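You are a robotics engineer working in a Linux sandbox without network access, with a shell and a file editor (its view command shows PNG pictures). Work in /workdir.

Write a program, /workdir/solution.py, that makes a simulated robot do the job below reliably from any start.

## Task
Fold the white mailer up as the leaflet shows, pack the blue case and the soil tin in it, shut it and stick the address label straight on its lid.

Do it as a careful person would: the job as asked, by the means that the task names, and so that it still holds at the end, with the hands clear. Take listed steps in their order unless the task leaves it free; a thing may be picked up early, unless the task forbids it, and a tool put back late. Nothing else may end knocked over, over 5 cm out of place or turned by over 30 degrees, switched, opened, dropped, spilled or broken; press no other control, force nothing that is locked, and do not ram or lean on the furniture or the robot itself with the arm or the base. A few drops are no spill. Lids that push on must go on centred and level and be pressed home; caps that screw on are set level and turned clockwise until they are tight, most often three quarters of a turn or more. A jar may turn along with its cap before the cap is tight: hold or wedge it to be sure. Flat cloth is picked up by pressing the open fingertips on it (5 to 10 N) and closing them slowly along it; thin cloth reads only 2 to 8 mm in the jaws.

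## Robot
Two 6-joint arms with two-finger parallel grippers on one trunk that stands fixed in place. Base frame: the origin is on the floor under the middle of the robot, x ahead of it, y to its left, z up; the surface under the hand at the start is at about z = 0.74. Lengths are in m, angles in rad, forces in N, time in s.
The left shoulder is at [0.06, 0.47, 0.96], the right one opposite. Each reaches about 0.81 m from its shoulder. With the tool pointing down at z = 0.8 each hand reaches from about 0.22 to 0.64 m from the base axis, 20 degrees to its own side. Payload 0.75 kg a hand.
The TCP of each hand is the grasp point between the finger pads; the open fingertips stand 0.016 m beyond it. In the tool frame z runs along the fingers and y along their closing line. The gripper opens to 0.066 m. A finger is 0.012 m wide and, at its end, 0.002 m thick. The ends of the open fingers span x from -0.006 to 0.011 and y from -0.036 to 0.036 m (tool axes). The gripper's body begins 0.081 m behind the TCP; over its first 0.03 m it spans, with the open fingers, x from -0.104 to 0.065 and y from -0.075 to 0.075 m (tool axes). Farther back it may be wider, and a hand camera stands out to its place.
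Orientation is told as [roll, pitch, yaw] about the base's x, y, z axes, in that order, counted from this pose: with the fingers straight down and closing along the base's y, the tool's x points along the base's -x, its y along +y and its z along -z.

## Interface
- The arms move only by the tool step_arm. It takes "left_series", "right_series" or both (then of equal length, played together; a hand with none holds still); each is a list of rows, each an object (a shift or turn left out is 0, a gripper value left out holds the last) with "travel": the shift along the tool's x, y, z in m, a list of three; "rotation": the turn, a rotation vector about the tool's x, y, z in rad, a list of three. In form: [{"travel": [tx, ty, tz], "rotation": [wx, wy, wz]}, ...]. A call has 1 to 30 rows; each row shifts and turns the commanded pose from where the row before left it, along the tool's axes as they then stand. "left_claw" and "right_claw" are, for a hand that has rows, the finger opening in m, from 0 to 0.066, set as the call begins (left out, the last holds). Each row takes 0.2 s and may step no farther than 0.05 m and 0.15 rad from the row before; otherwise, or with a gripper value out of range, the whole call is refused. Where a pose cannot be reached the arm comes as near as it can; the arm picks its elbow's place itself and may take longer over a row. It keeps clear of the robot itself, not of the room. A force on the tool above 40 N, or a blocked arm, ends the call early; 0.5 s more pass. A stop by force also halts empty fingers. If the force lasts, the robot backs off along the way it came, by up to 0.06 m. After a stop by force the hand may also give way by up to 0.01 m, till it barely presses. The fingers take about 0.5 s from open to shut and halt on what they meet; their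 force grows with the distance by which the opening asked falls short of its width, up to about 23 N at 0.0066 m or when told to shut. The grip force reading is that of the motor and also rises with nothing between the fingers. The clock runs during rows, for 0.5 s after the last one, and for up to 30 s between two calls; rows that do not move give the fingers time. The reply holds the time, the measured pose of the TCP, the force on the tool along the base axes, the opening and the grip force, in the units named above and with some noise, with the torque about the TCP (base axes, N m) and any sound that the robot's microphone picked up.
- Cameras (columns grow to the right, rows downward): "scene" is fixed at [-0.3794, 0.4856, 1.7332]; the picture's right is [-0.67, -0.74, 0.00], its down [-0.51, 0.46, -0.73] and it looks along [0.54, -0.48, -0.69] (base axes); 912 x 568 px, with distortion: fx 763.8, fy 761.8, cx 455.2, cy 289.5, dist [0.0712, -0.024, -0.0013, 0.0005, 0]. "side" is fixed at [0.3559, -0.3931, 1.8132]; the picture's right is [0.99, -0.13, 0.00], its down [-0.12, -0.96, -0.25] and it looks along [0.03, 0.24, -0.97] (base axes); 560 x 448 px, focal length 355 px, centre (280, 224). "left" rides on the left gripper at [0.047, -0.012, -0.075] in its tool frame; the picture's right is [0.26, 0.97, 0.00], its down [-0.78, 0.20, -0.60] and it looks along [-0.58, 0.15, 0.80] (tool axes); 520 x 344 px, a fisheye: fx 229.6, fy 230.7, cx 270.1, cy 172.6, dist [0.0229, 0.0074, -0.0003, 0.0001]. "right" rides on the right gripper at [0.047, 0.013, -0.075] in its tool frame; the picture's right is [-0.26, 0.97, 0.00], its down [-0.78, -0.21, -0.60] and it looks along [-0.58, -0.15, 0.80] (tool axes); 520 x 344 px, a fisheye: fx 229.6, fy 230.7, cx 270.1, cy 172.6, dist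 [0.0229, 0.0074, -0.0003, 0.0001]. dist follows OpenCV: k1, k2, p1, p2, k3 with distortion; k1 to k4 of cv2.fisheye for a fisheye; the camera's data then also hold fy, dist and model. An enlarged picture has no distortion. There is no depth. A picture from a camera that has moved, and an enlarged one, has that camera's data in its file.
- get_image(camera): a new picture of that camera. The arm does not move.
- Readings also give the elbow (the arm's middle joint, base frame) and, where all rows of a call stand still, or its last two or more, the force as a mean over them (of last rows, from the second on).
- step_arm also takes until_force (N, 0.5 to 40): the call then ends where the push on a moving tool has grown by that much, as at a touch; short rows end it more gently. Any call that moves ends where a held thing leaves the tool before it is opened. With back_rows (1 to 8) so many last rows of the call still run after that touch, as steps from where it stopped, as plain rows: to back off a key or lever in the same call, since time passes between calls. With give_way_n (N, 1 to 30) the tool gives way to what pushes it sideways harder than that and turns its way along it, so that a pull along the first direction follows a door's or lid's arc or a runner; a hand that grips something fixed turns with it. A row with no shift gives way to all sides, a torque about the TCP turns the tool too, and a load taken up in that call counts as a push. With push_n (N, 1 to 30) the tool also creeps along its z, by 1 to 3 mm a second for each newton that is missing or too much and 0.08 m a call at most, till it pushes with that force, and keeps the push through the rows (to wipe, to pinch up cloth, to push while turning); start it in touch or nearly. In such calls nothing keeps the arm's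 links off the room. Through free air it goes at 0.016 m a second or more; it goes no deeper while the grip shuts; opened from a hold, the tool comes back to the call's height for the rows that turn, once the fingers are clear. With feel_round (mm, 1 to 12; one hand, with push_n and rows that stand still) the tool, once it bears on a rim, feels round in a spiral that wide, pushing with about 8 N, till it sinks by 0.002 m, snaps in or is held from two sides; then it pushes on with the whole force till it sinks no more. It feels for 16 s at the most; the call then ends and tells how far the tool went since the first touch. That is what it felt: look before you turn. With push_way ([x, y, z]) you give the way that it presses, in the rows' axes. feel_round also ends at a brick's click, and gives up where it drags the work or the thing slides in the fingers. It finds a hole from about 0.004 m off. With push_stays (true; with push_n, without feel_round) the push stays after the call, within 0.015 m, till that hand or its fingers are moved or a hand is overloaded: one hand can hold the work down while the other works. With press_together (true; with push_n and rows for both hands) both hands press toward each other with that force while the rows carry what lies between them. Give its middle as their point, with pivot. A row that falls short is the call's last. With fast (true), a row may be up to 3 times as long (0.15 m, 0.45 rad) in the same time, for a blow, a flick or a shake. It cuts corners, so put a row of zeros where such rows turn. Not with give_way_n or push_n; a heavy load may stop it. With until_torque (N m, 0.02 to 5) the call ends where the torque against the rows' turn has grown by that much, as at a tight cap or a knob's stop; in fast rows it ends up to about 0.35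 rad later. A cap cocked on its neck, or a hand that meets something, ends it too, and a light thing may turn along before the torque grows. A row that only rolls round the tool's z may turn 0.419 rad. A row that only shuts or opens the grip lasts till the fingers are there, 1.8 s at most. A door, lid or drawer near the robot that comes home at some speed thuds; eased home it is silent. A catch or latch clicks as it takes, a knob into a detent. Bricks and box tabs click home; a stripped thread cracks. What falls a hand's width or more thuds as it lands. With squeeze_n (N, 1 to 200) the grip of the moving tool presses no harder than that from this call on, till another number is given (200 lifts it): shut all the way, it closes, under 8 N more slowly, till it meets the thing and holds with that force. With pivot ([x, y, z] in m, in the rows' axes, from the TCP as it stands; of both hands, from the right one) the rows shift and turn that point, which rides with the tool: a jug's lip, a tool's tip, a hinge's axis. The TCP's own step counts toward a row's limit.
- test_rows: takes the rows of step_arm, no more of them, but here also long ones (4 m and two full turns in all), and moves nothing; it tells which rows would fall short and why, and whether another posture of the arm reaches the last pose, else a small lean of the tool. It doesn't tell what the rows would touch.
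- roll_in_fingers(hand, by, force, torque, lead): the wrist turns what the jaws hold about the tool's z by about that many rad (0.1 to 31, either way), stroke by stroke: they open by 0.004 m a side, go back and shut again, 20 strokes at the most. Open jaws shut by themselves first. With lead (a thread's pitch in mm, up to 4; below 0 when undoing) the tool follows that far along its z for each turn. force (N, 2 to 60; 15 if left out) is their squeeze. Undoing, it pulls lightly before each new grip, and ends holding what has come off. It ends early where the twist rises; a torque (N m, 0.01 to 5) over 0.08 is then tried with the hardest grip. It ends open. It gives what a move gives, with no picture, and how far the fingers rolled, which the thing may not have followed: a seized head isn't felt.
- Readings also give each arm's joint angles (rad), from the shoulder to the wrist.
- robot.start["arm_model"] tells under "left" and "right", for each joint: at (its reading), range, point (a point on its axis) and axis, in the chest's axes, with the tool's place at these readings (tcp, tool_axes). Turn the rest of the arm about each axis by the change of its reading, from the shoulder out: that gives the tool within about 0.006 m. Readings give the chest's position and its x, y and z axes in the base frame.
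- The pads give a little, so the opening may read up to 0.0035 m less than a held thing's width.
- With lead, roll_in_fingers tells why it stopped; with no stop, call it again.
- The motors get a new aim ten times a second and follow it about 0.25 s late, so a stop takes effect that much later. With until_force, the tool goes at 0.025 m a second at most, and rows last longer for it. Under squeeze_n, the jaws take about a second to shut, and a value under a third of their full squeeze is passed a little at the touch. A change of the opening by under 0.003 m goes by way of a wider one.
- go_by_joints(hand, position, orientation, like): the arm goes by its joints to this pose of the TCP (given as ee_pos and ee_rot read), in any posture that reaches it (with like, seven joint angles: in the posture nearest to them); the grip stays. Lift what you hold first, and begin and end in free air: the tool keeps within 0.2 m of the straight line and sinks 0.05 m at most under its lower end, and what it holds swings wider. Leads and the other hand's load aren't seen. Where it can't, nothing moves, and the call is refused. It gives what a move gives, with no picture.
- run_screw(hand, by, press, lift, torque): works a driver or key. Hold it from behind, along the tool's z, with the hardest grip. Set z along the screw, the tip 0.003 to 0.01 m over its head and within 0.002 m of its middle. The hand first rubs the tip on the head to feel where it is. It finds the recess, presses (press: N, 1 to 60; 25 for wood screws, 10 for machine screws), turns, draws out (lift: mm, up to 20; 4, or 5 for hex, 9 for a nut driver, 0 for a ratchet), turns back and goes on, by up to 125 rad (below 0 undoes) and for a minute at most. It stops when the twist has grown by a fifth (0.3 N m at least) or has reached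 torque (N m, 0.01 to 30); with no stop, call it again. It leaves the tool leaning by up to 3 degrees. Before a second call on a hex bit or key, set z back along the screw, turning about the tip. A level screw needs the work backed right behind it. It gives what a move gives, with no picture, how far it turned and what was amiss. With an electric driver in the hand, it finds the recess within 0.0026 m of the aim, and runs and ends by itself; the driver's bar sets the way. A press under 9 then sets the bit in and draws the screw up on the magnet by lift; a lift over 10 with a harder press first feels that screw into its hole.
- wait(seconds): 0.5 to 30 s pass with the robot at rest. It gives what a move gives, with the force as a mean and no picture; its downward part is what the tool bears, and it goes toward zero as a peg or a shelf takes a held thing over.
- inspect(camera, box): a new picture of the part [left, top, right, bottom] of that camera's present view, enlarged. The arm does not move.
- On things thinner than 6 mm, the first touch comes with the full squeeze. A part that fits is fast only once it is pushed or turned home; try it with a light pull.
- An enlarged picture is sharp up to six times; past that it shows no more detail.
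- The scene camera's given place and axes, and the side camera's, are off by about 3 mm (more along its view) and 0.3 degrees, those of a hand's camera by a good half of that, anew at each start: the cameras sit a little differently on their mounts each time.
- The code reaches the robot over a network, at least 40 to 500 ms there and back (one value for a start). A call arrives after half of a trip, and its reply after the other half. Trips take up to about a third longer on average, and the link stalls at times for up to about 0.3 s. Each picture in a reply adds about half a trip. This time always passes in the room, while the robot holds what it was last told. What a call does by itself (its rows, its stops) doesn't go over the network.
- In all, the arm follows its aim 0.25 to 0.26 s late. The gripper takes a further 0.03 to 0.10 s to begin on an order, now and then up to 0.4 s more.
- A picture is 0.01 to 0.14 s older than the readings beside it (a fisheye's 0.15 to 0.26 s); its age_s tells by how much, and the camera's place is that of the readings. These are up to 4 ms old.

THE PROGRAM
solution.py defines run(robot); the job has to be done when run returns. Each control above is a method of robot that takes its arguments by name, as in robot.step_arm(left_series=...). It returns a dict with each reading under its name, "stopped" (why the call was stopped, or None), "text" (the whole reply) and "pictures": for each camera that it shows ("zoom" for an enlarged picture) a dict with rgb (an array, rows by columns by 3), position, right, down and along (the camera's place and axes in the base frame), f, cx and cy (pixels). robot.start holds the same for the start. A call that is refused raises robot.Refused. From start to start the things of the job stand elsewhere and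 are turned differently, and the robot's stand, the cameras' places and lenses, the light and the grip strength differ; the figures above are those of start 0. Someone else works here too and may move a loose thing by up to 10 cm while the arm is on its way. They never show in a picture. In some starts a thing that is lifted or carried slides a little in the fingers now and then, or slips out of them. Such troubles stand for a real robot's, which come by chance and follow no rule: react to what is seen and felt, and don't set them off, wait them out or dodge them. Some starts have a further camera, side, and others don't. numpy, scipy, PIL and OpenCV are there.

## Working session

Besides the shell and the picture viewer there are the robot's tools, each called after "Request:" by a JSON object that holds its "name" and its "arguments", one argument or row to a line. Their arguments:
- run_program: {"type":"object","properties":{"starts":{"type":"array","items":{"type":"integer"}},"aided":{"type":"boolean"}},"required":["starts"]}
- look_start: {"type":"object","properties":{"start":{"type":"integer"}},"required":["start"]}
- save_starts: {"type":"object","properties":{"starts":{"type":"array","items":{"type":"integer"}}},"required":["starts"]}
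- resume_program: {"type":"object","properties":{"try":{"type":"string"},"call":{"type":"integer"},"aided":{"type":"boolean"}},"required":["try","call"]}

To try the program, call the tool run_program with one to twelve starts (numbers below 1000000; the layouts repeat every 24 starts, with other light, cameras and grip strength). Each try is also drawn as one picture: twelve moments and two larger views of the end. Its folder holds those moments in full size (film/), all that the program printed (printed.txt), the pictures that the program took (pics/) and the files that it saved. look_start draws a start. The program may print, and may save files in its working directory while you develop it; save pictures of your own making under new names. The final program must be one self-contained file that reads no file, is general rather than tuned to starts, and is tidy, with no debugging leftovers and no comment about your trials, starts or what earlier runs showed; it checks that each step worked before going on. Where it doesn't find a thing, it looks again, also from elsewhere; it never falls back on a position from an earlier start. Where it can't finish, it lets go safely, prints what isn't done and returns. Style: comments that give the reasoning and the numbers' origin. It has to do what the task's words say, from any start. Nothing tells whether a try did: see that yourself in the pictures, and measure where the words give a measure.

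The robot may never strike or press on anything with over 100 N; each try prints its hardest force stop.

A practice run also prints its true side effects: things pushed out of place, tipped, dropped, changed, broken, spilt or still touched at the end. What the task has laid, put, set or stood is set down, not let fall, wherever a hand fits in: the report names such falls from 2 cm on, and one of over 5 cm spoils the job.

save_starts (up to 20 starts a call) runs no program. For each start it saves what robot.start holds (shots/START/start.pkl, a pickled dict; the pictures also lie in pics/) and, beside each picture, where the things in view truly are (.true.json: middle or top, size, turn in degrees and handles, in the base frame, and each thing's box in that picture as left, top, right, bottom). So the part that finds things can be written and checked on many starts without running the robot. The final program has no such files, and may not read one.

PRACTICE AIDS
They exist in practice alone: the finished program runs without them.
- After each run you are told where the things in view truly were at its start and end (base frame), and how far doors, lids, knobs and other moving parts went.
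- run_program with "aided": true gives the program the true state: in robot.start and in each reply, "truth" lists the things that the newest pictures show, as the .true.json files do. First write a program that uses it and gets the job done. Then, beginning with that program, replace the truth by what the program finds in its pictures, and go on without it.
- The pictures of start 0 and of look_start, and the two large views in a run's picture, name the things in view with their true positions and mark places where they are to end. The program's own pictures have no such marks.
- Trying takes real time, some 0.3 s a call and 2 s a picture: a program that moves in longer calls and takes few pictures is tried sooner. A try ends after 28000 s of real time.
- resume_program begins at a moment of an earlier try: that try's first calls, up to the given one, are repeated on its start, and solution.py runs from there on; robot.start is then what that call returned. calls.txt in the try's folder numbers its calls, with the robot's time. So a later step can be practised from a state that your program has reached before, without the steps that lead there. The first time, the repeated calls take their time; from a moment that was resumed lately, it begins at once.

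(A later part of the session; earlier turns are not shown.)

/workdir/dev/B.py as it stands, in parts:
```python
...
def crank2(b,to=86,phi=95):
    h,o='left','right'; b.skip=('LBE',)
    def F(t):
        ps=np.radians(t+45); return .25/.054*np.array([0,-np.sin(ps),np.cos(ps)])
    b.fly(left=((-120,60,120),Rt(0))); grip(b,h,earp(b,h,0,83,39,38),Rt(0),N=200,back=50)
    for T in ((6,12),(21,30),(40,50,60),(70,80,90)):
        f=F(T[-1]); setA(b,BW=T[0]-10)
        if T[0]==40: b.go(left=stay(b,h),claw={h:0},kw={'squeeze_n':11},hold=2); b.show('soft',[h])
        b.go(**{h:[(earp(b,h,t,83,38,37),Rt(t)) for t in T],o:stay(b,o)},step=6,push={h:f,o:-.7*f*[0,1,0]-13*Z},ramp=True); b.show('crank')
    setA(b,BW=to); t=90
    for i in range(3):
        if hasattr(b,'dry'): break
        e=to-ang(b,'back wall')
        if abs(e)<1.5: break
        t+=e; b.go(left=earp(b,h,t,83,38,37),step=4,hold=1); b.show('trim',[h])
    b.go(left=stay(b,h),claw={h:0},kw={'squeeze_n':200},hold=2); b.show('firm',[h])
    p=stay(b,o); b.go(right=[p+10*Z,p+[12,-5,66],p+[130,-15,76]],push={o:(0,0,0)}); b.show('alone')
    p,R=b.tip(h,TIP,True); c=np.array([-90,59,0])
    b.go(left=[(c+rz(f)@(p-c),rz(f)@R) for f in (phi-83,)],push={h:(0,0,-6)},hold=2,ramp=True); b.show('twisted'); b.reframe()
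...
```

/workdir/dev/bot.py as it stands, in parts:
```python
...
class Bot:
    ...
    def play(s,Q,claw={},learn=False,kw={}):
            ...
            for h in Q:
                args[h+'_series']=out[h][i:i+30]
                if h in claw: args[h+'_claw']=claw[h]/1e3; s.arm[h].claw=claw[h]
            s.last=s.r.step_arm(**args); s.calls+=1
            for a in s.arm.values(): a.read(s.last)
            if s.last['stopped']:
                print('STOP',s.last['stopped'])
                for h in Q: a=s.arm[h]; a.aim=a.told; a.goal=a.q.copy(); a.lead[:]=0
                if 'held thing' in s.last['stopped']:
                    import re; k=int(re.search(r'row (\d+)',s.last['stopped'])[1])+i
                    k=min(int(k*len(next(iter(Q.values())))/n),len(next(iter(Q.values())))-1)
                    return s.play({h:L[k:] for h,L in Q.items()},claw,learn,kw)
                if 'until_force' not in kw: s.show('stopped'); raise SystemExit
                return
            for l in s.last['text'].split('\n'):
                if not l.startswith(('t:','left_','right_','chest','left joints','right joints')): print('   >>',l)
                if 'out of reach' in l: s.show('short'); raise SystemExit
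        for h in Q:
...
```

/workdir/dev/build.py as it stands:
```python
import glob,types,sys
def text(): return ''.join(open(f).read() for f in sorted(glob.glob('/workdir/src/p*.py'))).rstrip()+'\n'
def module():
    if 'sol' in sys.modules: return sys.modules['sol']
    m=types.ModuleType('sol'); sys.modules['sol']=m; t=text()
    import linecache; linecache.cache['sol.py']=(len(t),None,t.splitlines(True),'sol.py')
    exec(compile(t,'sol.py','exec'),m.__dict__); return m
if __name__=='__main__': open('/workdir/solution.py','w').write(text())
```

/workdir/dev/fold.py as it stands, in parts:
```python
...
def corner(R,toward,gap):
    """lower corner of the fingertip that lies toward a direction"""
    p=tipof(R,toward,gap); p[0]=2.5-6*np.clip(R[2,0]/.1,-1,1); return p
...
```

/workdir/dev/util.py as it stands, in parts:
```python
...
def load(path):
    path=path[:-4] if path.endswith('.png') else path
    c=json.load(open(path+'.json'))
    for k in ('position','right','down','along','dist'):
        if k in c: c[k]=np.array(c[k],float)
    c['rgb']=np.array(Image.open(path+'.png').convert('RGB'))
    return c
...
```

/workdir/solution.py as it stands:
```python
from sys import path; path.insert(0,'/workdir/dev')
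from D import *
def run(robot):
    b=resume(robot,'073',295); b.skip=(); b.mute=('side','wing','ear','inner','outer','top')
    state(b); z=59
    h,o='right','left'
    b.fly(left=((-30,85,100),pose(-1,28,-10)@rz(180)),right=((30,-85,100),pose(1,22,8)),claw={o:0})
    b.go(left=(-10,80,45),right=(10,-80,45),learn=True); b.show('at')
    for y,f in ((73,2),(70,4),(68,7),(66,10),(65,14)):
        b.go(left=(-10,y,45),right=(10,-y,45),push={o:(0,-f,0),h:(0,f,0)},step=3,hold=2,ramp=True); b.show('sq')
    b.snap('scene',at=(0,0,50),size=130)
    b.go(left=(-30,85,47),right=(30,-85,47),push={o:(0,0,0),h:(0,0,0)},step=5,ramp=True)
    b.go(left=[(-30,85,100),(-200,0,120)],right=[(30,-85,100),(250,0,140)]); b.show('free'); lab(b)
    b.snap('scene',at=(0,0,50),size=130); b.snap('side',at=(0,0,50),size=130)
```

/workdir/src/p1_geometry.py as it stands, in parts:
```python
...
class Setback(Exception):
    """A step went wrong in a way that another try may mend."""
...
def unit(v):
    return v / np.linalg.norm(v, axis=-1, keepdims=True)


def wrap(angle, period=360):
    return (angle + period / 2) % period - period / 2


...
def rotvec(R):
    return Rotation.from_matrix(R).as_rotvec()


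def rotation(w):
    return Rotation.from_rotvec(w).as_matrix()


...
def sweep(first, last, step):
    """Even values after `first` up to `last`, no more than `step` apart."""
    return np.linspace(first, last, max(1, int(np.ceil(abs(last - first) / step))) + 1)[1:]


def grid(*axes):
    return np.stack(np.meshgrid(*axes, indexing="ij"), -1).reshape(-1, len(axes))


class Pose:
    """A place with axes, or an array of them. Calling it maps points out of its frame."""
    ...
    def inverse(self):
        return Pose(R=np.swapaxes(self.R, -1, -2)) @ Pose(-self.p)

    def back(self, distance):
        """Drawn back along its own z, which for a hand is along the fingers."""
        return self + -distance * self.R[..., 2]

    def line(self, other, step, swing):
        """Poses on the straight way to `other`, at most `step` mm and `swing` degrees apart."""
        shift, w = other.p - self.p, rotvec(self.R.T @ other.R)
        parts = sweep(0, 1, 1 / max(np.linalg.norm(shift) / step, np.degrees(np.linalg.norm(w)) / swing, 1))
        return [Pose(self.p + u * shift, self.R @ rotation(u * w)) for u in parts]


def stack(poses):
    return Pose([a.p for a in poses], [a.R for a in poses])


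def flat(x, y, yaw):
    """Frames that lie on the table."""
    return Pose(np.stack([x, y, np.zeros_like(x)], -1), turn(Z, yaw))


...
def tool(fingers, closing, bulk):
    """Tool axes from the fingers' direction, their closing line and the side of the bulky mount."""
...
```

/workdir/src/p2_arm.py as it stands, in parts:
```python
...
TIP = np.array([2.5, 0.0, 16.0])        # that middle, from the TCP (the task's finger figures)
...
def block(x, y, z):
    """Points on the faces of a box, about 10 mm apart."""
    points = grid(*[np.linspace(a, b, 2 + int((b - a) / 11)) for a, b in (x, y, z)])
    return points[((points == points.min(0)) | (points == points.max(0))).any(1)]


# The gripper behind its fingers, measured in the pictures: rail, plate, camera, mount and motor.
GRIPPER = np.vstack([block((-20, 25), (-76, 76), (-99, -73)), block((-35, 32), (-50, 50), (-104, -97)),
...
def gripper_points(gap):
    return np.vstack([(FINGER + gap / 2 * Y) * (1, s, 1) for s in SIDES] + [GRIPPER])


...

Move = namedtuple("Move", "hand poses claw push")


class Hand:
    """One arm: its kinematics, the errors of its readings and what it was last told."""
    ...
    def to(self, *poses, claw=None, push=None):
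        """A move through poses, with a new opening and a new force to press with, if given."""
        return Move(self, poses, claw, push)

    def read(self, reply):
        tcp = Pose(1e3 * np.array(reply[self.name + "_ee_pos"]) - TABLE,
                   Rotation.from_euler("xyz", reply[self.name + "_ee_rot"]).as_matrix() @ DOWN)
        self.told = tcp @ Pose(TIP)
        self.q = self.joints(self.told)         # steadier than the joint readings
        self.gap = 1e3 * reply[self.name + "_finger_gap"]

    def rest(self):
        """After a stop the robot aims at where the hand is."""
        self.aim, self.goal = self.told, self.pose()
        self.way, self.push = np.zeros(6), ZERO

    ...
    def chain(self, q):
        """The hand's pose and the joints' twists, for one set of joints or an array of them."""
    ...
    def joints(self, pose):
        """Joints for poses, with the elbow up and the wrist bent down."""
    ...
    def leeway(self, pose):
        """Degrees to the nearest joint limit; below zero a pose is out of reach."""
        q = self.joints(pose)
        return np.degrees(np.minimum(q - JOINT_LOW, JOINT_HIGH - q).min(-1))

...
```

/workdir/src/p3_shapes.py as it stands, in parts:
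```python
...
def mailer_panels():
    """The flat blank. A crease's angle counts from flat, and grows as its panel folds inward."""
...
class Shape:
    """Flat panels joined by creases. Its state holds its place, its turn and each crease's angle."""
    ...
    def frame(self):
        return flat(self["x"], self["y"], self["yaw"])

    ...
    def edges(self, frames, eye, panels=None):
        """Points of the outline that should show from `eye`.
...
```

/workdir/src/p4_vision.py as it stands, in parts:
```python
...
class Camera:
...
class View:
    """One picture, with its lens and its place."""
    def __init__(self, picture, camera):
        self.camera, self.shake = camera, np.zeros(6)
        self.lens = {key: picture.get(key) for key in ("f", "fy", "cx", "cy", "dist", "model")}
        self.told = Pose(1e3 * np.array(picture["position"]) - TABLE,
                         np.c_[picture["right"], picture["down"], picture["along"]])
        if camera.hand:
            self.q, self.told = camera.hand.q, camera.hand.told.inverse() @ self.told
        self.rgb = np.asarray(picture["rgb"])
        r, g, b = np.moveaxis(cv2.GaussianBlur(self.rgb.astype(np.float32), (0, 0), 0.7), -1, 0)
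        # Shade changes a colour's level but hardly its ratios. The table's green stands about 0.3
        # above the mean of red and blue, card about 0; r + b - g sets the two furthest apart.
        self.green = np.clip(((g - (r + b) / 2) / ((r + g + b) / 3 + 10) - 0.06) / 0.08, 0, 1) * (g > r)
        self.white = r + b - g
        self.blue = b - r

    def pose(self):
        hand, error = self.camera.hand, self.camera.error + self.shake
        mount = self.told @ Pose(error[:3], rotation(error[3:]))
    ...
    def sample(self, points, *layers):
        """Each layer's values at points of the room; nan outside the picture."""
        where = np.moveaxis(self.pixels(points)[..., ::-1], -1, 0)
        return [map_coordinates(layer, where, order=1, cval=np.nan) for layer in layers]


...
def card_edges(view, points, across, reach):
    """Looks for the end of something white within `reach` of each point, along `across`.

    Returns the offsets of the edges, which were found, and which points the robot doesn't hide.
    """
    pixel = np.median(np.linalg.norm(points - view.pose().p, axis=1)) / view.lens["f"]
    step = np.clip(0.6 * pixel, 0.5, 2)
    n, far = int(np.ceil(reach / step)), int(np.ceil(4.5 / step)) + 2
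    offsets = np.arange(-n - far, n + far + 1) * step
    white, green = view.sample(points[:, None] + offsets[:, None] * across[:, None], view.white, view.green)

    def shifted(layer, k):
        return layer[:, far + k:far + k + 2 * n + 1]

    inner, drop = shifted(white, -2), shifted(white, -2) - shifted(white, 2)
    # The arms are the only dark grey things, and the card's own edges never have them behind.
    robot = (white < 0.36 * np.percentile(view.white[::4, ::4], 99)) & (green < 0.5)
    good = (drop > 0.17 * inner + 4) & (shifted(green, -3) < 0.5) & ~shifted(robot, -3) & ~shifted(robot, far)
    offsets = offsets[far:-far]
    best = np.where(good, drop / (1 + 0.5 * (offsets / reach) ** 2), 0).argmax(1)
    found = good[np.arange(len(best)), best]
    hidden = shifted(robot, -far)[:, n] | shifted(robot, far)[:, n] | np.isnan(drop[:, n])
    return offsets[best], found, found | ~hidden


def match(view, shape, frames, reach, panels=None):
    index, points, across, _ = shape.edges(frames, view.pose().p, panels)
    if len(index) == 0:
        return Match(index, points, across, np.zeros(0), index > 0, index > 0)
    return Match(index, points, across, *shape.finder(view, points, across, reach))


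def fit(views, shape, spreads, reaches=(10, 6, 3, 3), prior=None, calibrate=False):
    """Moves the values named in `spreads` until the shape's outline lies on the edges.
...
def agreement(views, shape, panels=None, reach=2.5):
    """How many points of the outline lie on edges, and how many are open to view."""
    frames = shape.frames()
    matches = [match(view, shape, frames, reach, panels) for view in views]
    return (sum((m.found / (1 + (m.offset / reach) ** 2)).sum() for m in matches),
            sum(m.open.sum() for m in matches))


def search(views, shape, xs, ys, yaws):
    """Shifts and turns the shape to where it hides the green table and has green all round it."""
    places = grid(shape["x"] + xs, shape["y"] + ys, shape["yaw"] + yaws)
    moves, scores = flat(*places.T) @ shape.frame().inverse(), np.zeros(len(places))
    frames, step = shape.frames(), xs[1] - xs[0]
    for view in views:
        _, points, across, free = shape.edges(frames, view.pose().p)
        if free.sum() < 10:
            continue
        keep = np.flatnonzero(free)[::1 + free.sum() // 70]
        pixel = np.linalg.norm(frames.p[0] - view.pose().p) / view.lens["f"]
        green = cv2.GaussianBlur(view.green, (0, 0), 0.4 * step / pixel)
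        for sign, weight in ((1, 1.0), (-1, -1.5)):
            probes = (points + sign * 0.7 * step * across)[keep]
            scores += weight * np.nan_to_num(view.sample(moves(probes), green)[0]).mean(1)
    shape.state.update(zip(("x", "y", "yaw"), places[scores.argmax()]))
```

```bash
cd /workdir/src && python - <<'E'
t=open('p4_vision.py').read()
a=t.index('def search(')
t=t[:a]+'''def search(views, shape, xs, ys, yaws):
    """Copies of the shape, best first, put where it would hide the table and have green round it."""
    places = grid(shape["x"] + xs, shape["y"] + ys, shape["yaw"] + yaws)
    moves, scores = flat(*places.T) @ shape.frame().inverse(), np.zeros(len(places))
    frames, step = shape.frames(), xs[1] - xs[0]
    for view in views:
        _, points, across, free = shape.edges(frames, view.pose().p)
        if free.sum() < 10:
            continue
        keep = np.flatnonzero(free)[::1 + free.sum() // 70]
        blur = 0.4 * step * view.lens["f"] / np.linalg.norm(frames.p[0] - view.pose().p)
        for sign, layer in ((1, view.green), (-1, ~view.dark - 2.5 * view.green)):
            probes = (points + sign * 0.7 * step * across)[keep]
            scores += np.nan_to_num(view.sample(moves(probes), cv2.GaussianBlur(layer, (0, 0), blur))[0]).mean(1)
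    while scores.max() > -np.inf:
        best = places[scores.argmax()]
        yield shape.but(dict(zip(("x", "y", "yaw"), best)))
        scores[(np.abs(places - best) < 2.5 * np.array([step, step, yaws[1] - yaws[0]])).all(1)] = -np.inf


def locate(views, shape, span, swing):
    """The place within `span` mm and `swing` degrees where the shape's outline fits best."""
    found = []
    shifts = np.arange(-span, span + 1, 20)
    for guess in itertools.islice(search(views, shape, shifts, shifts, np.arange(-swing, swing + 1, 10)), 8):
        for view in views:
            view.shake[:] = 0
        fit(views, guess, dict(x=30, y=30, yaw=10), (25, 15, 8, 4, 3))
        found.append((agreement(views, guess)[0], guess))
    return max(found, key=lambda pair: pair[0])[1]


'''
t=t.replace('''        self.blue = b - r
''','''        self.blue = b - r
        # The arms are the only dark grey things near the card.
        self.dark = (self.white < 0.36 * np.percentile(self.white[::4, ::4], 99)) & (self.green < 0.5)
''')
t=t.replace('''    white, green = view.sample(points[:, None] + offsets[:, None] * across[:, None], view.white, view.green)
''','''    white, green, dark = view.sample(points[:, None] + offsets[:, None] * across[:, None],
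                                     view.white, view.green, view.dark)
''')
t=t.replace('''    # The arms are the only dark grey things, and the card's own edges never have them behind.
    robot = (white < 0.36 * np.percentile(view.white[::4, ::4], 99)) & (green < 0.5)
''','''    robot = dark > 0.5
''')
t=t.replace('map_coordinates(layer, where, order=1, cval=np.nan)','map_coordinates(layer, where, np.float32, order=1, cval=np.nan)')
t=t.replace('*shape.finder(view,','*card_edges(view,')
open('p4_vision.py','w').write(t)
E
cat > p5_motion.py <<'E'
# ---------------------------------------------------------------------------------------------
# Motion
# ---------------------------------------------------------------------------------------------

class Ground:
    """How high things may stand on and round the table, on a grid in the room."""

    CELL, CORNER, SIZE = 5.0, np.array([50.0, -750.0]), (170, 300)

    def __init__(self):
        self.cells = np.c_[self.CORNER + self.CELL * grid(*map(np.arange, self.SIZE)), np.zeros(np.prod(self.SIZE))]
        # Until it has been seen: low things within the hands' reach, tall ones beyond.
        self.settle(np.where(self.cells[:, 0] > 620, 330.0, 90.0))

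    def settle(self, heights):
        """Takes over heights, adds the robot's own plate, and widens all by a margin of 10 mm."""
        heights = np.where(self.cells[:, 0] < 162, np.maximum(heights, 100), heights)
        self.heights = cv2.dilate(heights.reshape(self.SIZE), cv2.getStructuringElement(cv2.MORPH_ELLIPSE, (5, 5)))

    def above(self, points):
        """How far points lie over what may stand there."""
        cell = np.clip(np.rint((points[..., :2] - self.CORNER) / self.CELL).astype(int), 0, np.subtract(self.SIZE, 1))
        return points[..., 2] - self.heights[cell[..., 0], cell[..., 1]]


class Slipped(Setback):
    """What the hand held has left it."""


class Rig:
    """The hands and the cameras. Moves are given in `frame`, which is mostly the mailer's."""

    def __init__(self, robot):
        self.robot, self.frame = robot, Pose()
        self.hands = {s: Hand(robot.start, s) for s in SIDES}
        self.cameras = {hand.name: Camera(hand) for hand in self.hands.values()}
        self.wide = {}      # the fixed cameras' whole pictures
        for name, picture in robot.start["pictures"].items():
            if name not in self.cameras:
                self.cameras[name] = Camera()
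                self.wide[name] = View(picture, self.cameras[name])
        self.ground = Ground()
        self.mailer = Shape(mailer_panels(), CARD, x=380)
        self.clicks = 0
        self.carrying = False

    def goal(self, hand):
        return self.frame.inverse() @ hand.goal

    def where(self, hand):
        return self.frame.inverse() @ hand.pose()

    def go(self, *moves, step=30, swing=6.3, hold=0, **options):
        """Moves the hands together along straight lines: `step` mm and `swing` degrees a row."""
        paths = {}
        for move in moves:
            path = [move.hand.goal]
            for pose in move.poses:
                path += path[-1].line(self.frame @ pose, step, swing)
            paths[move] = stack(path)
        count = max(1, *(len(path.p) - 1 for path in paths.values()))
        self.follow(paths, np.r_[sweep(0, 1, 1 / (count - 0.5)), np.ones(hold)], **options)

    def follow(self, paths, times, ramp=False, squeeze=None, free=False):
        """Plays paths at the given shares of their length. With `ramp`, pushes change gradually."""
        aims, orders = {}, {"squeeze_n": squeeze} if squeeze else {}
        for (hand, _, claw, push), path in paths.items():
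            if hand.leeway(path[1:]).min(initial=0) < -5:
                raise Setback(f"the {hand.name} hand cannot reach")
            q = np.transpose([np.interp(times, np.linspace(0, 1, len(path.p)), joint) for joint in hand.joints(path).T])
            before, hand.push = hand.push, hand.push if push is None else self.frame.R @ push
            aims[hand] = hand.aims(q, [before + (hand.push - before) * (u if ramp else 1) for u in times])
            hand.goal = path[-1]
            if claw is not None:
                hand.claw, orders[hand.name + "_claw"] = claw, claw / 1e3
        self.play(aims, orders)
        for hand in aims if free else ():
            hand.learn()

    def play(self, aims, orders):
        """Sends the aims as rows, within step_arm's limits of 50 mm, 0.15 rad and 30 rows."""
        rows, at = [], [hand.aim for hand in aims]
        for poses in zip(*aims.values()):
            count = max(len(a.line(b, 45, 8.4)) for a, b in zip(at, poses))
            rows += zip(*[[Pose(a.p + u * (b.p - a.p), a.R @ rotation(u * rotvec(a.R.T @ b.R)))
                           for u in np.arange(1, count + 1) / count] for a, b in zip(at, poses)])
            at = poses
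        for first in range(0, len(rows), 30):
            for hand, poses in zip(aims, zip(*rows[first:first + 30])):
                steps = [(a @ Pose(-TIP)).inverse() @ b @ Pose(-TIP) for a, b in zip((hand.aim,) + poses, poses)]
                orders[hand.name + "_series"] = [dict(travel=list(s.p / 1e3), rotation=list(rotvec(s.R))) for s in steps]
                hand.aim = poses[-1]
            try:
                reply = self.note(self.robot.step_arm(**orders))
            except self.robot.Refused as refusal:
                reply = dict(self.note(self.robot.wait(seconds=0.5)), stopped=str(refusal))
            stop = reply["stopped"] or next((line for line in reply["text"].splitlines()
                                             if "out of reach" in line or "would meet" in line), None)
            if stop and "held thing" in stop and not self.carrying:
                # Card that slides off a fingertip ends the call too, and does no harm.
                done = first + int(re.search(r"row (\d+)", stop)[1]) - 1
                for hand in aims:
                    hand.aim = hand.told
                return self.play(dict(zip(aims, zip(*rows[min(done, len(rows) - 1):]))), orders)
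            if stop:
                for hand in aims:
                    hand.rest()
                raise (Slipped if "held thing" in stop else Setback)(stop)

    def note(self, reply):
        for hand in self.hands.values():
            hand.read(reply)
        self.clicks += sum(line.count("click") for line in reply["text"].splitlines() if "heard" in line)
        return reply

    def wait(self, seconds):
        self.note(self.robot.wait(seconds=seconds))

    def arrive(self, *moves, within=1.5, **options):
        """A move through free air, corrected until the hands truly stand at its end."""
        self.go(*moves, free=True, **options)
        for _ in range(2):
            late = [move.hand for move in moves if np.linalg.norm(move.hand.pose().p - move.hand.goal.p) > within]
            if late:
                self.go(*[hand.to() for hand in late], free=True, hold=1)

    def fly(self, hand, pose, claw=None):
        """Takes a hand to a pose by its joints, the shortest way that keeps clear of everything."""
        other, start, end = self.hands[-hand.side], hand.goal, self.frame @ pose
        body = np.vstack([gripper_points(hand.gap)[::2], gripper_points(hand.gap if claw is None else claw)[1::2]])
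        things = cKDTree(np.vstack([self.mailer.points(), other.pose()(gripper_points(other.gap))]))
        routes = [[]] + [via for h in (50, 100, 170) for via in ([start + h * Z], [end + h * Z], [start + h * Z, end + h * Z])]
        routes += [[start + h * Z, self.parking(hand), end + h * Z] for h in (0, 60, 130)]
        best = (-np.inf, None)
        for via in routes:
            if via and hand.leeway(stack(via)).min() < 0:
                continue
            path = self.joint_path(hand, stack([start, *via, end]))
            points = path(body)
            gaps = np.minimum(things.query(points, distance_upper_bound=30)[0], self.ground.above(points)).min(1)
            # 20 mm allow for the arm's lag and sag; less will do near ends that lie nearer themselves.
            need = np.minimum.reduce([gaps[i] + 0.25 * np.linalg.norm(path.p - path.p[i], axis=1) for i in (0, -1)])
            spare = (gaps - np.minimum(need, 20)).min()
            if spare > best[0]:
                best = (spare, path)
            if spare > -2:
                break
        rows = int(np.ceil((len(best[1].p) - 1) / 2))
        self.follow({hand.to(claw=claw, push=ZERO): best[1]}, np.r_[np.arange(1, rows + 1) / rows, 1], free=True)

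    @staticmethod
    def joint_path(hand, corners):
        """Poses half a row apart, with the joints moving evenly and resting at each corner."""
        corners, q = hand.joints(corners), []
        for a, b in zip(corners, corners[1:]):
            rough = hand.chain(np.linspace(a, b, 9))[0]
            turns = np.linalg.norm(rotvec(np.swapaxes(rough.R[1:], 1, 2) @ rough.R[:-1]), axis=1)
            rows = 8 * max(np.linalg.norm(np.diff(rough.p, axis=0), axis=1).max() / 40, turns.max() / 0.135)
            q += [a] + list(np.linspace(a, b, 2 * int(rows) + 3))
        return hand.chain(np.array(q))[0]

    @staticmethod
    def parking(hand):
        """Out to the hand's own side, high over the low things and out of the cameras' way."""
        return Pose((330, -350 * hand.side, 190), tool(-Z, Y, X))

    def park(self, hand):
        self.fly(hand, self.frame.inverse() @ self.parking(hand), claw=66)

    def picture(self, name):
        return View(self.robot.get_image(camera=name)["pictures"][name], self.cameras[name])

    def zoom(self, name, points):
        """An enlarged picture of what lies round some points, or None if they are out of view."""
        wide = self.wide[name]
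        pixels, size = wide.pixels(points), np.array(wide.rgb.shape[1::-1])
        low, high = np.clip([pixels.min(0) - 15, pixels.max(0) + 15], 0, size).astype(int)
        if (high - low).min() < 20:
            return None
        reply = self.robot.inspect(camera=name, box=[*low.tolist(), *high.tolist()])
        return View(reply["pictures"]["zoom"], self.cameras[name])


E
python - <<'E'
t=open('/workdir/src/p2_arm.py').read()
t=t.replace('''Move = namedtuple("Move", "hand poses claw push")
''','''Move = namedtuple("Move", "hand poses claw push")
''').replace("return Move(self, poses, claw, push)","return Move(self, poses, claw, None if push is None else tuple(push))")
open('/workdir/src/p2_arm.py','w').write(t)
E
cat > /tmp/t1.py <<'E'
import sys,pickle,json,time; sys.path.insert(0,'/workdir/dev')
import build; S=build.module(); globals().update(S.__dict__)
np.set_printoptions(suppress=True,precision=2,linewidth=200)
for k in range(24):
    st=pickle.load(open(f'/workdir/shots/{k}/start.pkl','rb')); T={t['name']:t for t in json.load(open(f'/workdir/shots/{k}/pics/000_scene.true.json'))['things']}
    V=[View(st['pictures'][c],Camera()) for c in('scene',) if c in st['pictures']]
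    m=Shape(mailer_panels(),CARD,x=380)
    t=time.time()
    m=locate(V,m,260,180)
    w=T['white mailer']
    print(k,np.array([m['x']-1e3*w['centre'][0],m['y']-1e3*w['centre'][1],wrap(m['yaw']-w['yaw'])]),np.array(agreement(V,m)),round(time.time()-t,1),end=' | ')
E
cd /workdir; python /tmp/t1.py
cat > /workdir/dev/run1.py <<'E'
import sys,pickle,time; sys.path.insert(0,'/workdir/dev')
import build; S=build.module(); globals().update({k:v for k,v in S.__dict__.items() if k[0]!='_'})
np.set_printoptions(suppress=True,precision=1,linewidth=200)
LOOKS=[((330,170,150),(0,-.3,-1),X,-Y),((430,120,130),(.25,-.25,-1),Y,-X),((300,70,140),(.1,0,-1),Y,X),((400,200,170),(0,-.8,-.6),X,Y),((330,130,130),(-.3,.25,-1),Y,X),((400,30,130),(.3,-.4,-1),Y,X)]
def run(robot):
    r=Rig(robot); T={t['name']:t for t in robot.start['truth']}; log=[]; V=[]
    old=Hand.learn
    def learn(h):
        log.append((h.side,h.q+h.offset,h.way.copy(),h.run.copy(),h.joints(h.aim)-h.q,h.pose().p-h.goal.p)); old(h)
    Hand.learn=learn
    r.mailer=locate(list(r.wide.values()),r.mailer,260,180)
    for h in r.hands.values(): r.park(h)
    for n in r.wide:
        V.append(('wide',r.picture(n))); V.append(('blank',r.zoom(n,r.mailer.points())))
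    for h in r.hands.values():
        V.append(('park',r.picture(h.name)))
        for p,f,c,b in LOOKS:
            m=np.array([1,-h.side,1]); P=Pose(m*p,tool(m*f,c,m*b))
            if h.leeway(P)<0: print('skip',p,h.leeway(P)); continue
            r.fly(h,P); e=h.pose().p-h.goal.p; r.arrive(h.to()); print(h.name,p,e,h.pose().p-h.goal.p)
            V.append(('look',r.picture(h.name)))
            if len(V)%3==0:
              for d in (30*Z,20*X-30*Z,-20*X+10*Y): r.go(h.to(h.goal+d),free=True)
        r.park(h)
    for n in r.wide:
        for t in('blue case','address label'):
            if t in T: V.append((t,r.zoom(n,1e3*np.array(T[t]['centre'])-TABLE+block((-90,90),(-90,90),(0,1)))))
    for t,h in (('blue case',r.hands[1]),('address label',r.hands[-1])):
        c=1e3*np.array(T[t]['centre'])-TABLE; d=unit((c-h.shoulder)*[1,1,0]); R=tool(-Z+.3*d,np.cross(Z,d),d)
        r.fly(h,Pose(c,R).back(125)); r.arrive(h.to()); V.append((t,r.picture(h.name)))
    r.robot=None; pickle.dump((r,V,log,T),open('data.pkl','wb')); print(robot.wait(seconds=.5)['t'])
E
echo "from sys import path; path.insert(0,'/workdir/dev')
from run1 import run" > solution.py
```

```text
0 [ 3.73 -1.71 -0.28] [151.32 177.  ] 1.1 | 1 [-2.37 -0.73  0.55] [155.98 209.  ] 0.8 | 2 [ 3.44  2.38 -0.36] [175.41 217.  ] 0.9 | 3 [ 8.49  4.46 -0.1 ] [167.72 177.  ] 0.8 | 4 [-4.45  7.87  0.04] [239.78 251.  ] 0.8 | 5 [-5.1  -1.7   0.03] [193.71 200.  ] 0.8 | 6 [-0.44 -5.81  0.86] [161.31 224.  ] 0.9 | 7 [5.18 1.59 0.25] [194.94 238.  ] 1.0 | 8 [-1.22 -4.85  0.33] [122.71 191.  ] 0.9 | 9 [-3.09 -0.96 -0.11] [118.86 184.  ] 0.6 | 10 [ 0.82 -2.63 -0.07] [193.37 196.  ] 0.8 | 11 [3.63 1.   0.19] [176.62 195.  ] 0.8 | 12 [-128.17 -128.18  179.06] [ 45.7 150. ] 0.8 | 13 [-0.15  3.06  0.08] [200.43 224.  ] 0.9 |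 14 [-4.41  0.59 -0.39] [197.49 215.  ] 0.8 | 15 [ 6.   -5.93 -0.14] [215.92 242.  ] 0.7 | 16 [ 5.58 -3.25  0.29] [174. 202.] 0.7 | 17 [1.49 3.01 0.53] [150.52 222.  ] 0.7 | 18 [ 0.56 -0.04 -0.29] [167.42 228.  ] 0.7 | 19 [ 5.25  7.54 -0.78] [156.97 198.  ] 0.7 | 20 [ 3.55 -3.53  0.11] [181.16 210.  ] 0.7 | 21 [ 3.07 -5.72  0.08] [201.06 238.  ] 0.8 | 22 [ 2.86 -4.8   0.47] [208.73 237.  ] 1.0 | 23 [-4.26  5.72  0.5 ] [179.13 215.  ] 0.6 | 
```

Request:
{"name": "run_program", "arguments": {
  "starts": [3,15,13,0],
  "aided": true
}}

```text
start 3: the program ran to its end; ended at 105 s after 79 calls; force stops 0; side effects: none; picture: runs/077_start3/film.png
truly, at the start (base frame, m): white mailer middle [0.341, -0.035, 0.741], turned -88.0 degrees; blue case middle [0.56, -0.356, 0.757], turned 145.0 degrees; white mailer inside top [0.345, -0.035, 0.743], turned -88.0 degrees; soil tin middle [0.605, -0.292, 0.757], turned 145.0 degrees; address label middle [0.365, 0.363, 0.815], turned -86.0 degrees; white mailer left outer wall middle [0.337, 0.087, 0.741], turned to -0.0 degrees (shut 90.0, open 0.0); white mailer left wall top middle [0.336, 0.12, 0.741], turned to 0.0 degrees (shut 90.0, open 0.0); white mailer left inner wall middle [0.335, 0.152, 0.741], turned to 0.0 degrees (shut 90.0, open 0.0); white mailer left back ear middle [0.424, 0.083, 0.741], turned to 0.0 degrees (shut 90.0, open 0.0); white mailer left front ear middle [0.251, 0.078, 0.741], turned to -0.0 degrees (shut 90.0, open 0.0); white mailer back wall middle [0.429, -0.033, 0.741], turned to -0.0 degrees (shut 90.0, open 0.0); white mailer front wall middle [0.253, -0.038, 0.741], turned to -0.0 degrees (shut 90.0, open 0.0); white mailer left lid wing middle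 [0.513, 0.073, 0.741], turned to 0.0 degrees (shut 90.0, open 0.0); white mailer lid middle [0.515, -0.03, 0.741], turned to -0.0 degrees (shut 90.0, open 0.0); white mailer right outer wall middle [0.344, -0.158, 0.741], turned to -0.0 degrees (shut 90.0, open 0.0); white mailer right back ear middle [0.431, -0.149, 0.741], turned to 0.0 degrees (shut 90.0, open 0.0)
truly, at the end (base frame, m): white mailer middle [0.341, -0.035, 0.741], turned -88.0 degrees; blue case middle [0.56, -0.356, 0.757], turned 145.0 degrees; white mailer inside top [0.345, -0.035, 0.743], turned -88.0 degrees; soil tin middle [0.605, -0.292, 0.757], turned 145.0 degrees; address label middle [0.365, 0.363, 0.815], turned -86.0 degrees; outgoing samples board middle [0.587, -0.317, 0.744], turned 145.0 degrees; label feeder middle [0.405, 0.365, 0.777], turned -86.0 degrees; white mailer right inner wall middle [0.346, -0.222, 0.741], turned to 0.0 degrees (shut 90.0, open 0.0); white mailer right lid wing middle [0.519, -0.133, 0.741], turned to 0.0 degrees (shut 90.0, open 0.0); white mailer right back ear middle [0.431, -0.149, 0.741], turned to 0.0 degrees (shut 90.0, open 0.0); white mailer right wall top middle [0.345, -0.19, 0.741], turned to 0.0 degrees (shut 90.0, open 0.0); white mailer left inner wall middle [0.335, 0.152, 0.741], turned to 0.0 degrees (shut 90.0, open 0.0); white mailer right outer wall middle [0.344, -0.158, 0.741], turned to -0.0 degrees (shut 90.0, open 0.0); white mailer left wall top middle [0.336, 0.12, 0.741], turned to 0.0 degrees (shut 90.0, open 0.0); white mailer left outer wall middle [0.337, 0.087, 0.741], turned to -0.0 degrees (shut 90.0, open 0.0); white mailer lid middle [0.515, -0.03, 0.741], turned to -0.0 degrees (shut 90.0, open 0.0)
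truly, parts that move: white mailer left outer wall turns from 90 (shut) to 0 (open) degrees: -0 at the start, -0 to -0 on the way, -0 at the end; white mailer left wall top turns from 90 (shut) to 0 (open) degrees: 0 at the start, 0 to 0 on the way, 0 at the end; white mailer left inner wall turns from 90 (shut) to 0 (open) degrees: 0 at the start, 0 to 0 on the way, 0 at the end; white mailer left back ear turns from 90 (shut) to 0 (open) degrees: 0 at the start, 0 to 0 on the way, 0 at the end; white mailer left front ear turns from 90 (shut) to 0 (open) degrees: -0 at the start, -0 to -0 on the way, -0 at the end; white mailer back wall turns from 90 (shut) to 0 (open) degrees: -0 at the start, -0 to -0 on the way, -0 at the end; white mailer front wall turns from 90 (shut) to 0 (open) degrees: -0 at the start, -0 to -0 on the way, -0 at the end; white mailer left lid wing turns from 90 (shut) to 0 (open) degrees: 0 at the start, 0 to 0 on the way, 0 at the end
right (330, 170, 150) [ 5.8 -4.7 -7.2] [ 3.3 -2.5  0.5]
right (430, 120, 130) [ 0.7 -1.2  0.7] [-0.7  0.2  0.4]
right (300, 70, 140) [-1.9 -0.5 -3.6] [-1.5  0.2 -0.5]
right (400, 200, 170) [ 4.7 -1.1  5. ] [ 0.7 -0.1 -0.2]
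right (330, 130, 130) [-2.7 -2.2 -0. ] [-0.3  0.6 -0.6]
right (400, 30, 130) [-1.9 -4.4 -2.3] [-0.7 -0.1 -0.7]
left (330, 170, 150) [-0.5 -1.3  0.5] [-0.8  0.1 -0.3]
left (430, 120, 130) [-1.4 -1.1  1. ] [-0.2 -0.7  0.4]
left (300, 70, 140) [ 3.  -0.6  0.8] [ 1.  -0.6  0.7]
left (400, 200, 170) [-2.1 -2.2  2.2] [-0.2  0.5 -0. ]
left (330, 130, 130) [ 2.2 -0.1  1.1] [ 0.8 -0.6 -0.7]
left (400, 30, 130) [-0.2  0.5  0.9] [-0.2 -1.2  0.1]
104.9

start 15: the program ran to its end; ended at 102 s after 81 calls; force stops 0; side effects: none; picture: runs/077_start15/film.png
truly, at the start (base frame, m): white mailer middle [0.391, 0.154, 0.741], turned -76.0 degrees; blue case middle [0.595, -0.245, 0.757], turned -58.0 degrees; white mailer inside top [0.395, 0.155, 0.743], turned -76.0 degrees; soil tin middle [0.529, -0.286, 0.757], turned -58.0 degrees; address label middle [0.31, 0.457, 0.815], turned -70.0 degrees; white mailer left outer wall middle [0.362, 0.273, 0.741], turned to -0.0 degrees (shut 90.0, open 0.0); white mailer left wall top middle [0.355, 0.304, 0.741], turned to 0.0 degrees (shut 90.0, open 0.0); white mailer left back ear middle [0.448, 0.287, 0.741], turned to 0.0 degrees (shut 90.0, open 0.0); white mailer left inner wall middle [0.347, 0.335, 0.741], turned to 0.0 degrees (shut 90.0, open 0.0); white mailer left front ear middle [0.28, 0.246, 0.741], turned to -0.0 degrees (shut 90.0, open 0.0); white mailer back wall middle [0.477, 0.175, 0.741], turned to -0.0 degrees (shut 90.0, open 0.0); white mailer left lid wing middle [0.537, 0.296, 0.741], turned to 0.0 degrees (shut 90.0, open 0.0); white mailer front wall middle [0.306, 0.133, 0.741], turned to 0.0 degrees (shut 90.0, open 0.0); white mailer right front ear middle [0.335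, 0.02, 0.741], turned to -0.0 degrees (shut 90.0, open 0.0); label feeder middle [0.348, 0.471, 0.777], turned -70.0 degrees; white mailer lid middle [0.561, 0.195, 0.741], turned to -0.0 degrees (shut 90.0, open 0.0)
truly, at the end (base frame, m): white mailer middle [0.391, 0.154, 0.741], turned -76.0 degrees; blue case middle [0.595, -0.245, 0.757], turned -58.0 degrees; white mailer inside top [0.395, 0.155, 0.743], turned -76.0 degrees; soil tin middle [0.529, -0.286, 0.757], turned -58.0 degrees; address label middle [0.31, 0.457, 0.815], turned -70.0 degrees; outgoing samples board middle [0.555, -0.271, 0.744], turned -58.0 degrees; label feeder middle [0.348, 0.471, 0.777], turned -70.0 degrees; white mailer left inner wall middle [0.347, 0.335, 0.741], turned to 0.0 degrees (shut 90.0, open 0.0); white mailer left wall top middle [0.355, 0.304, 0.741], turned to 0.0 degrees (shut 90.0, open 0.0); white mailer left outer wall middle [0.362, 0.273, 0.741], turned to -0.0 degrees (shut 90.0, open 0.0); white mailer left front ear middle [0.28, 0.246, 0.741], turned to -0.0 degrees (shut 90.0, open 0.0); white mailer right inner wall middle [0.436, -0.028, 0.741], turned to 0.0 degrees (shut 90.0, open 0.0); white mailer left back ear middle [0.448, 0.287, 0.741], turned to 0.0 degrees (shut 90.0, open 0.0); white mailer right wall top middle [0.428, 0.003, 0.741], turned to 0.0 degrees (shut 90.0, open 0.0); purple glove carton middle [0.88, -0.285, 0.775], turned -96.0 degrees; white mailer right outer wall middle [0.421, 0.035, 0.741], turned to -0.0 degrees (shut 90.0, open 0.0)
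truly, parts that move: white mailer left outer wall turns from 90 (shut) to 0 (open) degrees: -0 at the start, -0 to -0 on the way, -0 at the end; white mailer left wall top turns from 90 (shut) to 0 (open) degrees: 0 at the start, 0 to 0 on the way, 0 at the end; white mailer left back ear turns from 90 (shut) to 0 (open) degrees: 0 at the start, 0 to 0 on the way, 0 at the end; white mailer left inner wall turns from 90 (shut) to 0 (open) degrees: 0 at the start, 0 to 0 on the way, 0 at the end; white mailer left front ear turns from 90 (shut) to 0 (open) degrees: -0 at the start, -0 to -0 on the way, -0 at the end; white mailer back wall turns from 90 (shut) to 0 (open) degrees: -0 at the start, -0 to -0 on the way, -0 at the end; white mailer left lid wing turns from 90 (shut) to 0 (open) degrees: 0 at the start, 0 to 0 on the way, 0 at the end; white mailer front wall turns from 90 (shut) to 0 (open) degrees: 0 at the start, 0 to 0 on the way, 0 at the end
right (330, 170, 150) [-1.3  1.4  0.4] [-0.7  0.5 -0.2]
right (430, 120, 130) [0.3 0.8 1.4] [ 0.2 -0.1 -0.3]
right (300, 70, 140) [ 0.7 -2.5  0.8] [ 1.1 -0.1  0.4]
right (400, 200, 170) [-3.6  0.6 -1.9] [-0.6  0.6  0.7]
right (330, 130, 130) [3.1 1.3 2.9] [ 0.7 -0.7 -0.2]
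right (400, 30, 130) [ 1.  -0.7  0.1] [ 0.9 -0.3 -0.2]
left (330, 170, 150) [-0.3 -1.1 -1.7] [ 0.6 -0.7 -0.2]
left (430, 120, 130) [0.4 1.5 0.6] [-1.7 -0.9 -0.4]
left (300, 70, 140) [-1.1  2.  -2. ] [-0.8  0.6  0. ]
left (400, 200, 170) [ 0.1 -0.3  2.3] [-1.2 -0.7  0.8]
left (330, 130, 130) [ 1.1 -0.1  0.6] [ 0.9 -0.5 -0.3]
left (400, 30, 130) [ 1.   2.4 -1.6] [ 0.1 -0.1 -0.7]
102.2

start 13: the program ran to its end; ended at 126 s after 79 calls; force stops 0; side effects: none; picture: runs/077_start13/film.png
truly, at the start (base frame, m): white mailer middle [0.303, 0.08, 0.741], turned -92.0 degrees; blue case middle [0.457, -0.148, 0.757], turned 87.0 degrees; white mailer inside top [0.307, 0.08, 0.743], turned -92.0 degrees; soil tin middle [0.535, -0.152, 0.757], turned 87.0 degrees; address label middle [0.306, 0.436, 0.815], turned -78.0 degrees; white mailer right back ear middle [0.385, -0.04, 0.741], turned to 0.0 degrees (shut 90.0, open 0.0); white mailer right wall top middle [0.297, -0.075, 0.741], turned to 0.0 degrees (shut 90.0, open 0.0); white mailer right outer wall middle [0.298, -0.043, 0.741], turned to -0.0 degrees (shut 90.0, open 0.0); white mailer right inner wall middle [0.296, -0.107, 0.741], turned to 0.0 degrees (shut 90.0, open 0.0); white mailer left back ear middle [0.395, 0.192, 0.741], turned to 0.0 degrees (shut 90.0, open 0.0); white mailer right lid wing middle [0.474, -0.031, 0.741], turned to 0.0 degrees (shut 90.0, open 0.0); white mailer left inner wall middle [0.311, 0.266, 0.741], turned to 0.0 degrees (shut 90.0, open 0.0); white mailer left wall top middle [0.31, 0.234, 0.741], turned to 0.0 degrees (shut 90.0, open 0.0); white mailer right front ear middle [0.212, -0.033, 0.741], turned to -0.0 degrees (shut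 90.0, open 0.0); white mailer left outer wall middle [0.308, 0.202, 0.741], turned to -0.0 degrees (shut 90.0, open 0.0); white mailer back wall middle [0.391, 0.076, 0.741], turned to -0.0 degrees (shut 90.0, open 0.0)
truly, at the end (base frame, m): white mailer middle [0.303, 0.08, 0.741], turned -92.0 degrees; blue case middle [0.457, -0.148, 0.757], turned 87.0 degrees; white mailer inside top [0.307, 0.08, 0.743], turned -92.0 degrees; soil tin middle [0.535, -0.152, 0.757], turned 87.0 degrees; address label middle [0.306, 0.436, 0.815], turned -78.0 degrees; outgoing samples board middle [0.505, -0.15, 0.744], turned 87.0 degrees; label feeder middle [0.346, 0.445, 0.777], turned -78.0 degrees; white mailer right back ear middle [0.385, -0.04, 0.741], turned to 0.0 degrees (shut 90.0, open 0.0); white mailer right lid wing middle [0.474, -0.031, 0.741], turned to 0.0 degrees (shut 90.0, open 0.0); white mailer right inner wall middle [0.296, -0.107, 0.741], turned to 0.0 degrees (shut 90.0, open 0.0); white mailer right wall top middle [0.297, -0.075, 0.741], turned to 0.0 degrees (shut 90.0, open 0.0); white mailer right outer wall middle [0.298, -0.043, 0.741], turned to -0.0 degrees (shut 90.0, open 0.0); white mailer left inner wall middle [0.311, 0.266, 0.741], turned to 0.0 degrees (shut 90.0, open 0.0); white mailer lid middle [0.477, 0.073, 0.741], turned to -0.0 degrees (shut 90.0, open 0.0); white mailer back wall middle [0.391, 0.076, 0.741], turned to -0.0 degrees (shut 90.0, open 0.0); white mailer right front ear middle [0.212, -0.033, 0.741], turned to -0.0 degrees (shut 90.0, open 0.0)
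truly, parts that move: white mailer right back ear turns from 90 (shut) to 0 (open) degrees: 0 at the start, 0 to 0 on the way, 0 at the end; white mailer right wall top turns from 90 (shut) to 0 (open) degrees: 0 at the start, 0 to 0 on the way, 0 at the end; white mailer right outer wall turns from 90 (shut) to 0 (open) degrees: -0 at the start, -0 to -0 on the way, -0 at the end; white mailer right inner wall turns from 90 (shut) to 0 (open) degrees: 0 at the start, 0 to 0 on the way, 0 at the end; white mailer left back ear turns from 90 (shut) to 0 (open) degrees: 0 at the start, 0 to 0 on the way, 0 at the end; white mailer right lid wing turns from 90 (shut) to 0 (open) degrees: 0 at the start, 0 to 0 on the way, 0 at the end; white mailer left inner wall turns from 90 (shut) to 0 (open) degrees: 0 at the start, 0 to 0 on the way, 0 at the end; white mailer left wall top turns from 90 (shut) to 0 (open) degrees: 0 at the start, 0 to 0 on the way, 0 at the end
right (330, 170, 150) [-1.4  2.1  2.1] [-1.3  0.6  1.1]
right (430, 120, 130) [ 0.4 -0.6 -0.2] [-1.3 -0.2 -2.2]
right (300, 70, 140) [ 1.5 -0.6 -0.8] [-0. -0.  0.]
right (400, 200, 170) [-0.8  1.9  1.4] [-0.9 -0.1  0.4]
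right (330, 130, 130) [2.6 1.7 0.3] [ 0.4  1.  -0.3]
right (400, 30, 130) [ 0.4 -1.3 -3.4] [-0.7  0.  -1.3]
left (330, 170, 150) [-0.8 -1.1 -0.5] [-0.7  0.6  0.2]
left (430, 120, 130) [ 1.1  1.8 -0.8] [ 0.1 -0.1 -0.6]
left (300, 70, 140) [ 2.3  0.8 -0.7] [ 0.4 -0.7  0.1]
left (400, 200, 170) [1.2 0.  3.4] [ 0.3 -0.7  0. ]
left (330, 130, 130) [ 0.  -0.2 -1. ] [-0.1 -0.9 -0.7]
left (400, 30, 130) [-0.5  1.9  0.2] [0.2 0.8 0.9]
125.7

start 0: the program crashed; ended at 3 s after 1 calls; force stops 0; side effects: none; picture: runs/077_start0/film.png
truly, at the start (base frame, m): white mailer middle [0.439, -0.11, 0.741], turned 46.0 degrees; blue case middle [0.405, -0.456, 0.757], turned -154.0 degrees; white mailer inside top [0.436, -0.107, 0.743], turned 46.0 degrees; soil tin middle [0.371, -0.386, 0.757], turned -154.0 degrees; address label middle [0.311, 0.242, 0.815], turned -68.0 degrees; white mailer lid middle [0.314, 0.012, 0.741], turned to -0.0 degrees (shut 90.0, open 0.0); white mailer back wall middle [0.376, -0.048, 0.741], turned to -0.0 degrees (shut 90.0, open 0.0); white mailer right lid wing middle [0.385, 0.087, 0.741], turned to 0.0 degrees (shut 90.0, open 0.0); white mailer right back ear middle [0.458, 0.034, 0.741], turned to 0.0 degrees (shut 90.0, open 0.0); white mailer tuck flap middle [0.255, 0.07, 0.741], turned to -0.0 degrees (shut 90.0, open 0.0); white mailer left lid wing middle [0.241, -0.061, 0.741], turned to 0.0 degrees (shut 90.0, open 0.0); white mailer left back ear middle [0.296, -0.132, 0.741], turned to 0.0 degrees (shut 90.0, open 0.0); outgoing samples board middle [0.384, -0.413, 0.744], turned -154.0 degrees; white mailer right outer wall middle [0.524, -0.022, 0.741], turned to -0.0 degrees (shut 90.0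, open 0.0); white mailer left inner wall middle [0.308, -0.244, 0.741], turned to 0.0 degrees (shut 90.0, open 0.0); white mailer right wall top middle [0.547, 0.001, 0.741], turned to 0.0 degrees (shut 90.0, open 0.0)
truly, at the end (base frame, m): white mailer middle [0.439, -0.11, 0.741], turned 46.0 degrees; blue case middle [0.405, -0.456, 0.757], turned -154.0 degrees; white mailer inside top [0.436, -0.107, 0.743], turned 46.0 degrees; soil tin middle [0.371, -0.386, 0.757], turned -154.0 degrees; address label middle [0.311, 0.242, 0.815], turned -68.0 degrees; outgoing samples board middle [0.384, -0.413, 0.744], turned -154.0 degrees; white mailer left inner wall middle [0.308, -0.244, 0.741], turned to 0.0 degrees (shut 90.0, open 0.0); white mailer left wall top middle [0.331, -0.221, 0.741], turned to 0.0 degrees (shut 90.0, open 0.0); white mailer left front ear middle [0.42, -0.254, 0.741], turned to -0.0 degrees (shut 90.0, open 0.0); white mailer left outer wall middle [0.353, -0.198, 0.741], turned to -0.0 degrees (shut 90.0, open 0.0); white mailer lid middle [0.314, 0.012, 0.741], turned to -0.0 degrees (shut 90.0, open 0.0); white mailer back wall middle [0.376, -0.048, 0.741], turned to -0.0 degrees (shut 90.0, open 0.0); white mailer right lid wing middle [0.385, 0.087, 0.741], turned to 0.0 degrees (shut 90.0, open 0.0); white mailer right back ear middle [0.458, 0.034, 0.741], turned to 0.0 degrees (shut 90.0, open 0.0); white mailer tuck flap middle [0.255, 0.07, 0.741], turned to -0.0 degrees (shut 90.0, open 0.0); white mailer left back ear middle [0.296, -0.132, 0.741], turned to 0.0 degrees (shut 90.0, open 0.0)
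truly, parts that move: white mailer lid turns from 90 (shut) to 0 (open) degrees: -0 at the start, -0 to -0 on the way, -0 at the end; white mailer back wall turns from 90 (shut) to 0 (open) degrees: -0 at the start, -0 to -0 on the way, -0 at the end; white mailer right lid wing turns from 90 (shut) to 0 (open) degrees: 0 at the start, 0 to 0 on the way, 0 at the end; white mailer right back ear turns from 90 (shut) to 0 (open) degrees: 0 at the start, 0 to 0 on the way, 0 at the end; white mailer tuck flap turns from 90 (shut) to 0 (open) degrees: -0 at the start, -0 to -0 on the way, -0 at the end; white mailer left lid wing turns from 90 (shut) to 0 (open) degrees: 0 at the start, 0 to 0 on the way, 0 at the end; white mailer left back ear turns from 90 (shut) to 0 (open) degrees: 0 at the start, 0 to 0 on the way, 0 at the end; white mailer right outer wall turns from 90 (shut) to 0 (open) degrees: -0 at the start, -0 to -0 on the way, -0 at the end
Traceback (most recent call last):
  File "/workdir/dev/run1.py", line 12, in run
    for h in r.hands.values(): r.park(h)
                               ~~~~~~^^^
  File "sol.py", line 786, in park
    self.fly(hand, self.frame.inverse() @ self.parking(hand), claw=66)
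    ~~~~~~~~^^^^^^^^^^^^^^^^^^^^^^^^^^^^^^^^^^^^^^^^^^^^^^^^^^^^^^^^^^
  File "sol.py", line 767, in fly
    self.follow({hand.to(claw=claw, push=ZERO): best[1]}, np.r_[np.arange(1, rows + 1) / rows, 1], free=True)
    ~~~~~~~~~~~^^^^^^^^^^^^^^^^^^^^^^^^^^^^^^^^^^^^^^^^^^^^^^^^^^^^^^^^^^^^^^^^^^^^^^^^^^^^^^^^^^^^^^^^^^^^^^
  File "sol.py", line 687, in follow
    raise Setback(f"the {hand.name} hand cannot reach")
sol.Setback: the left hand cannot reach
```

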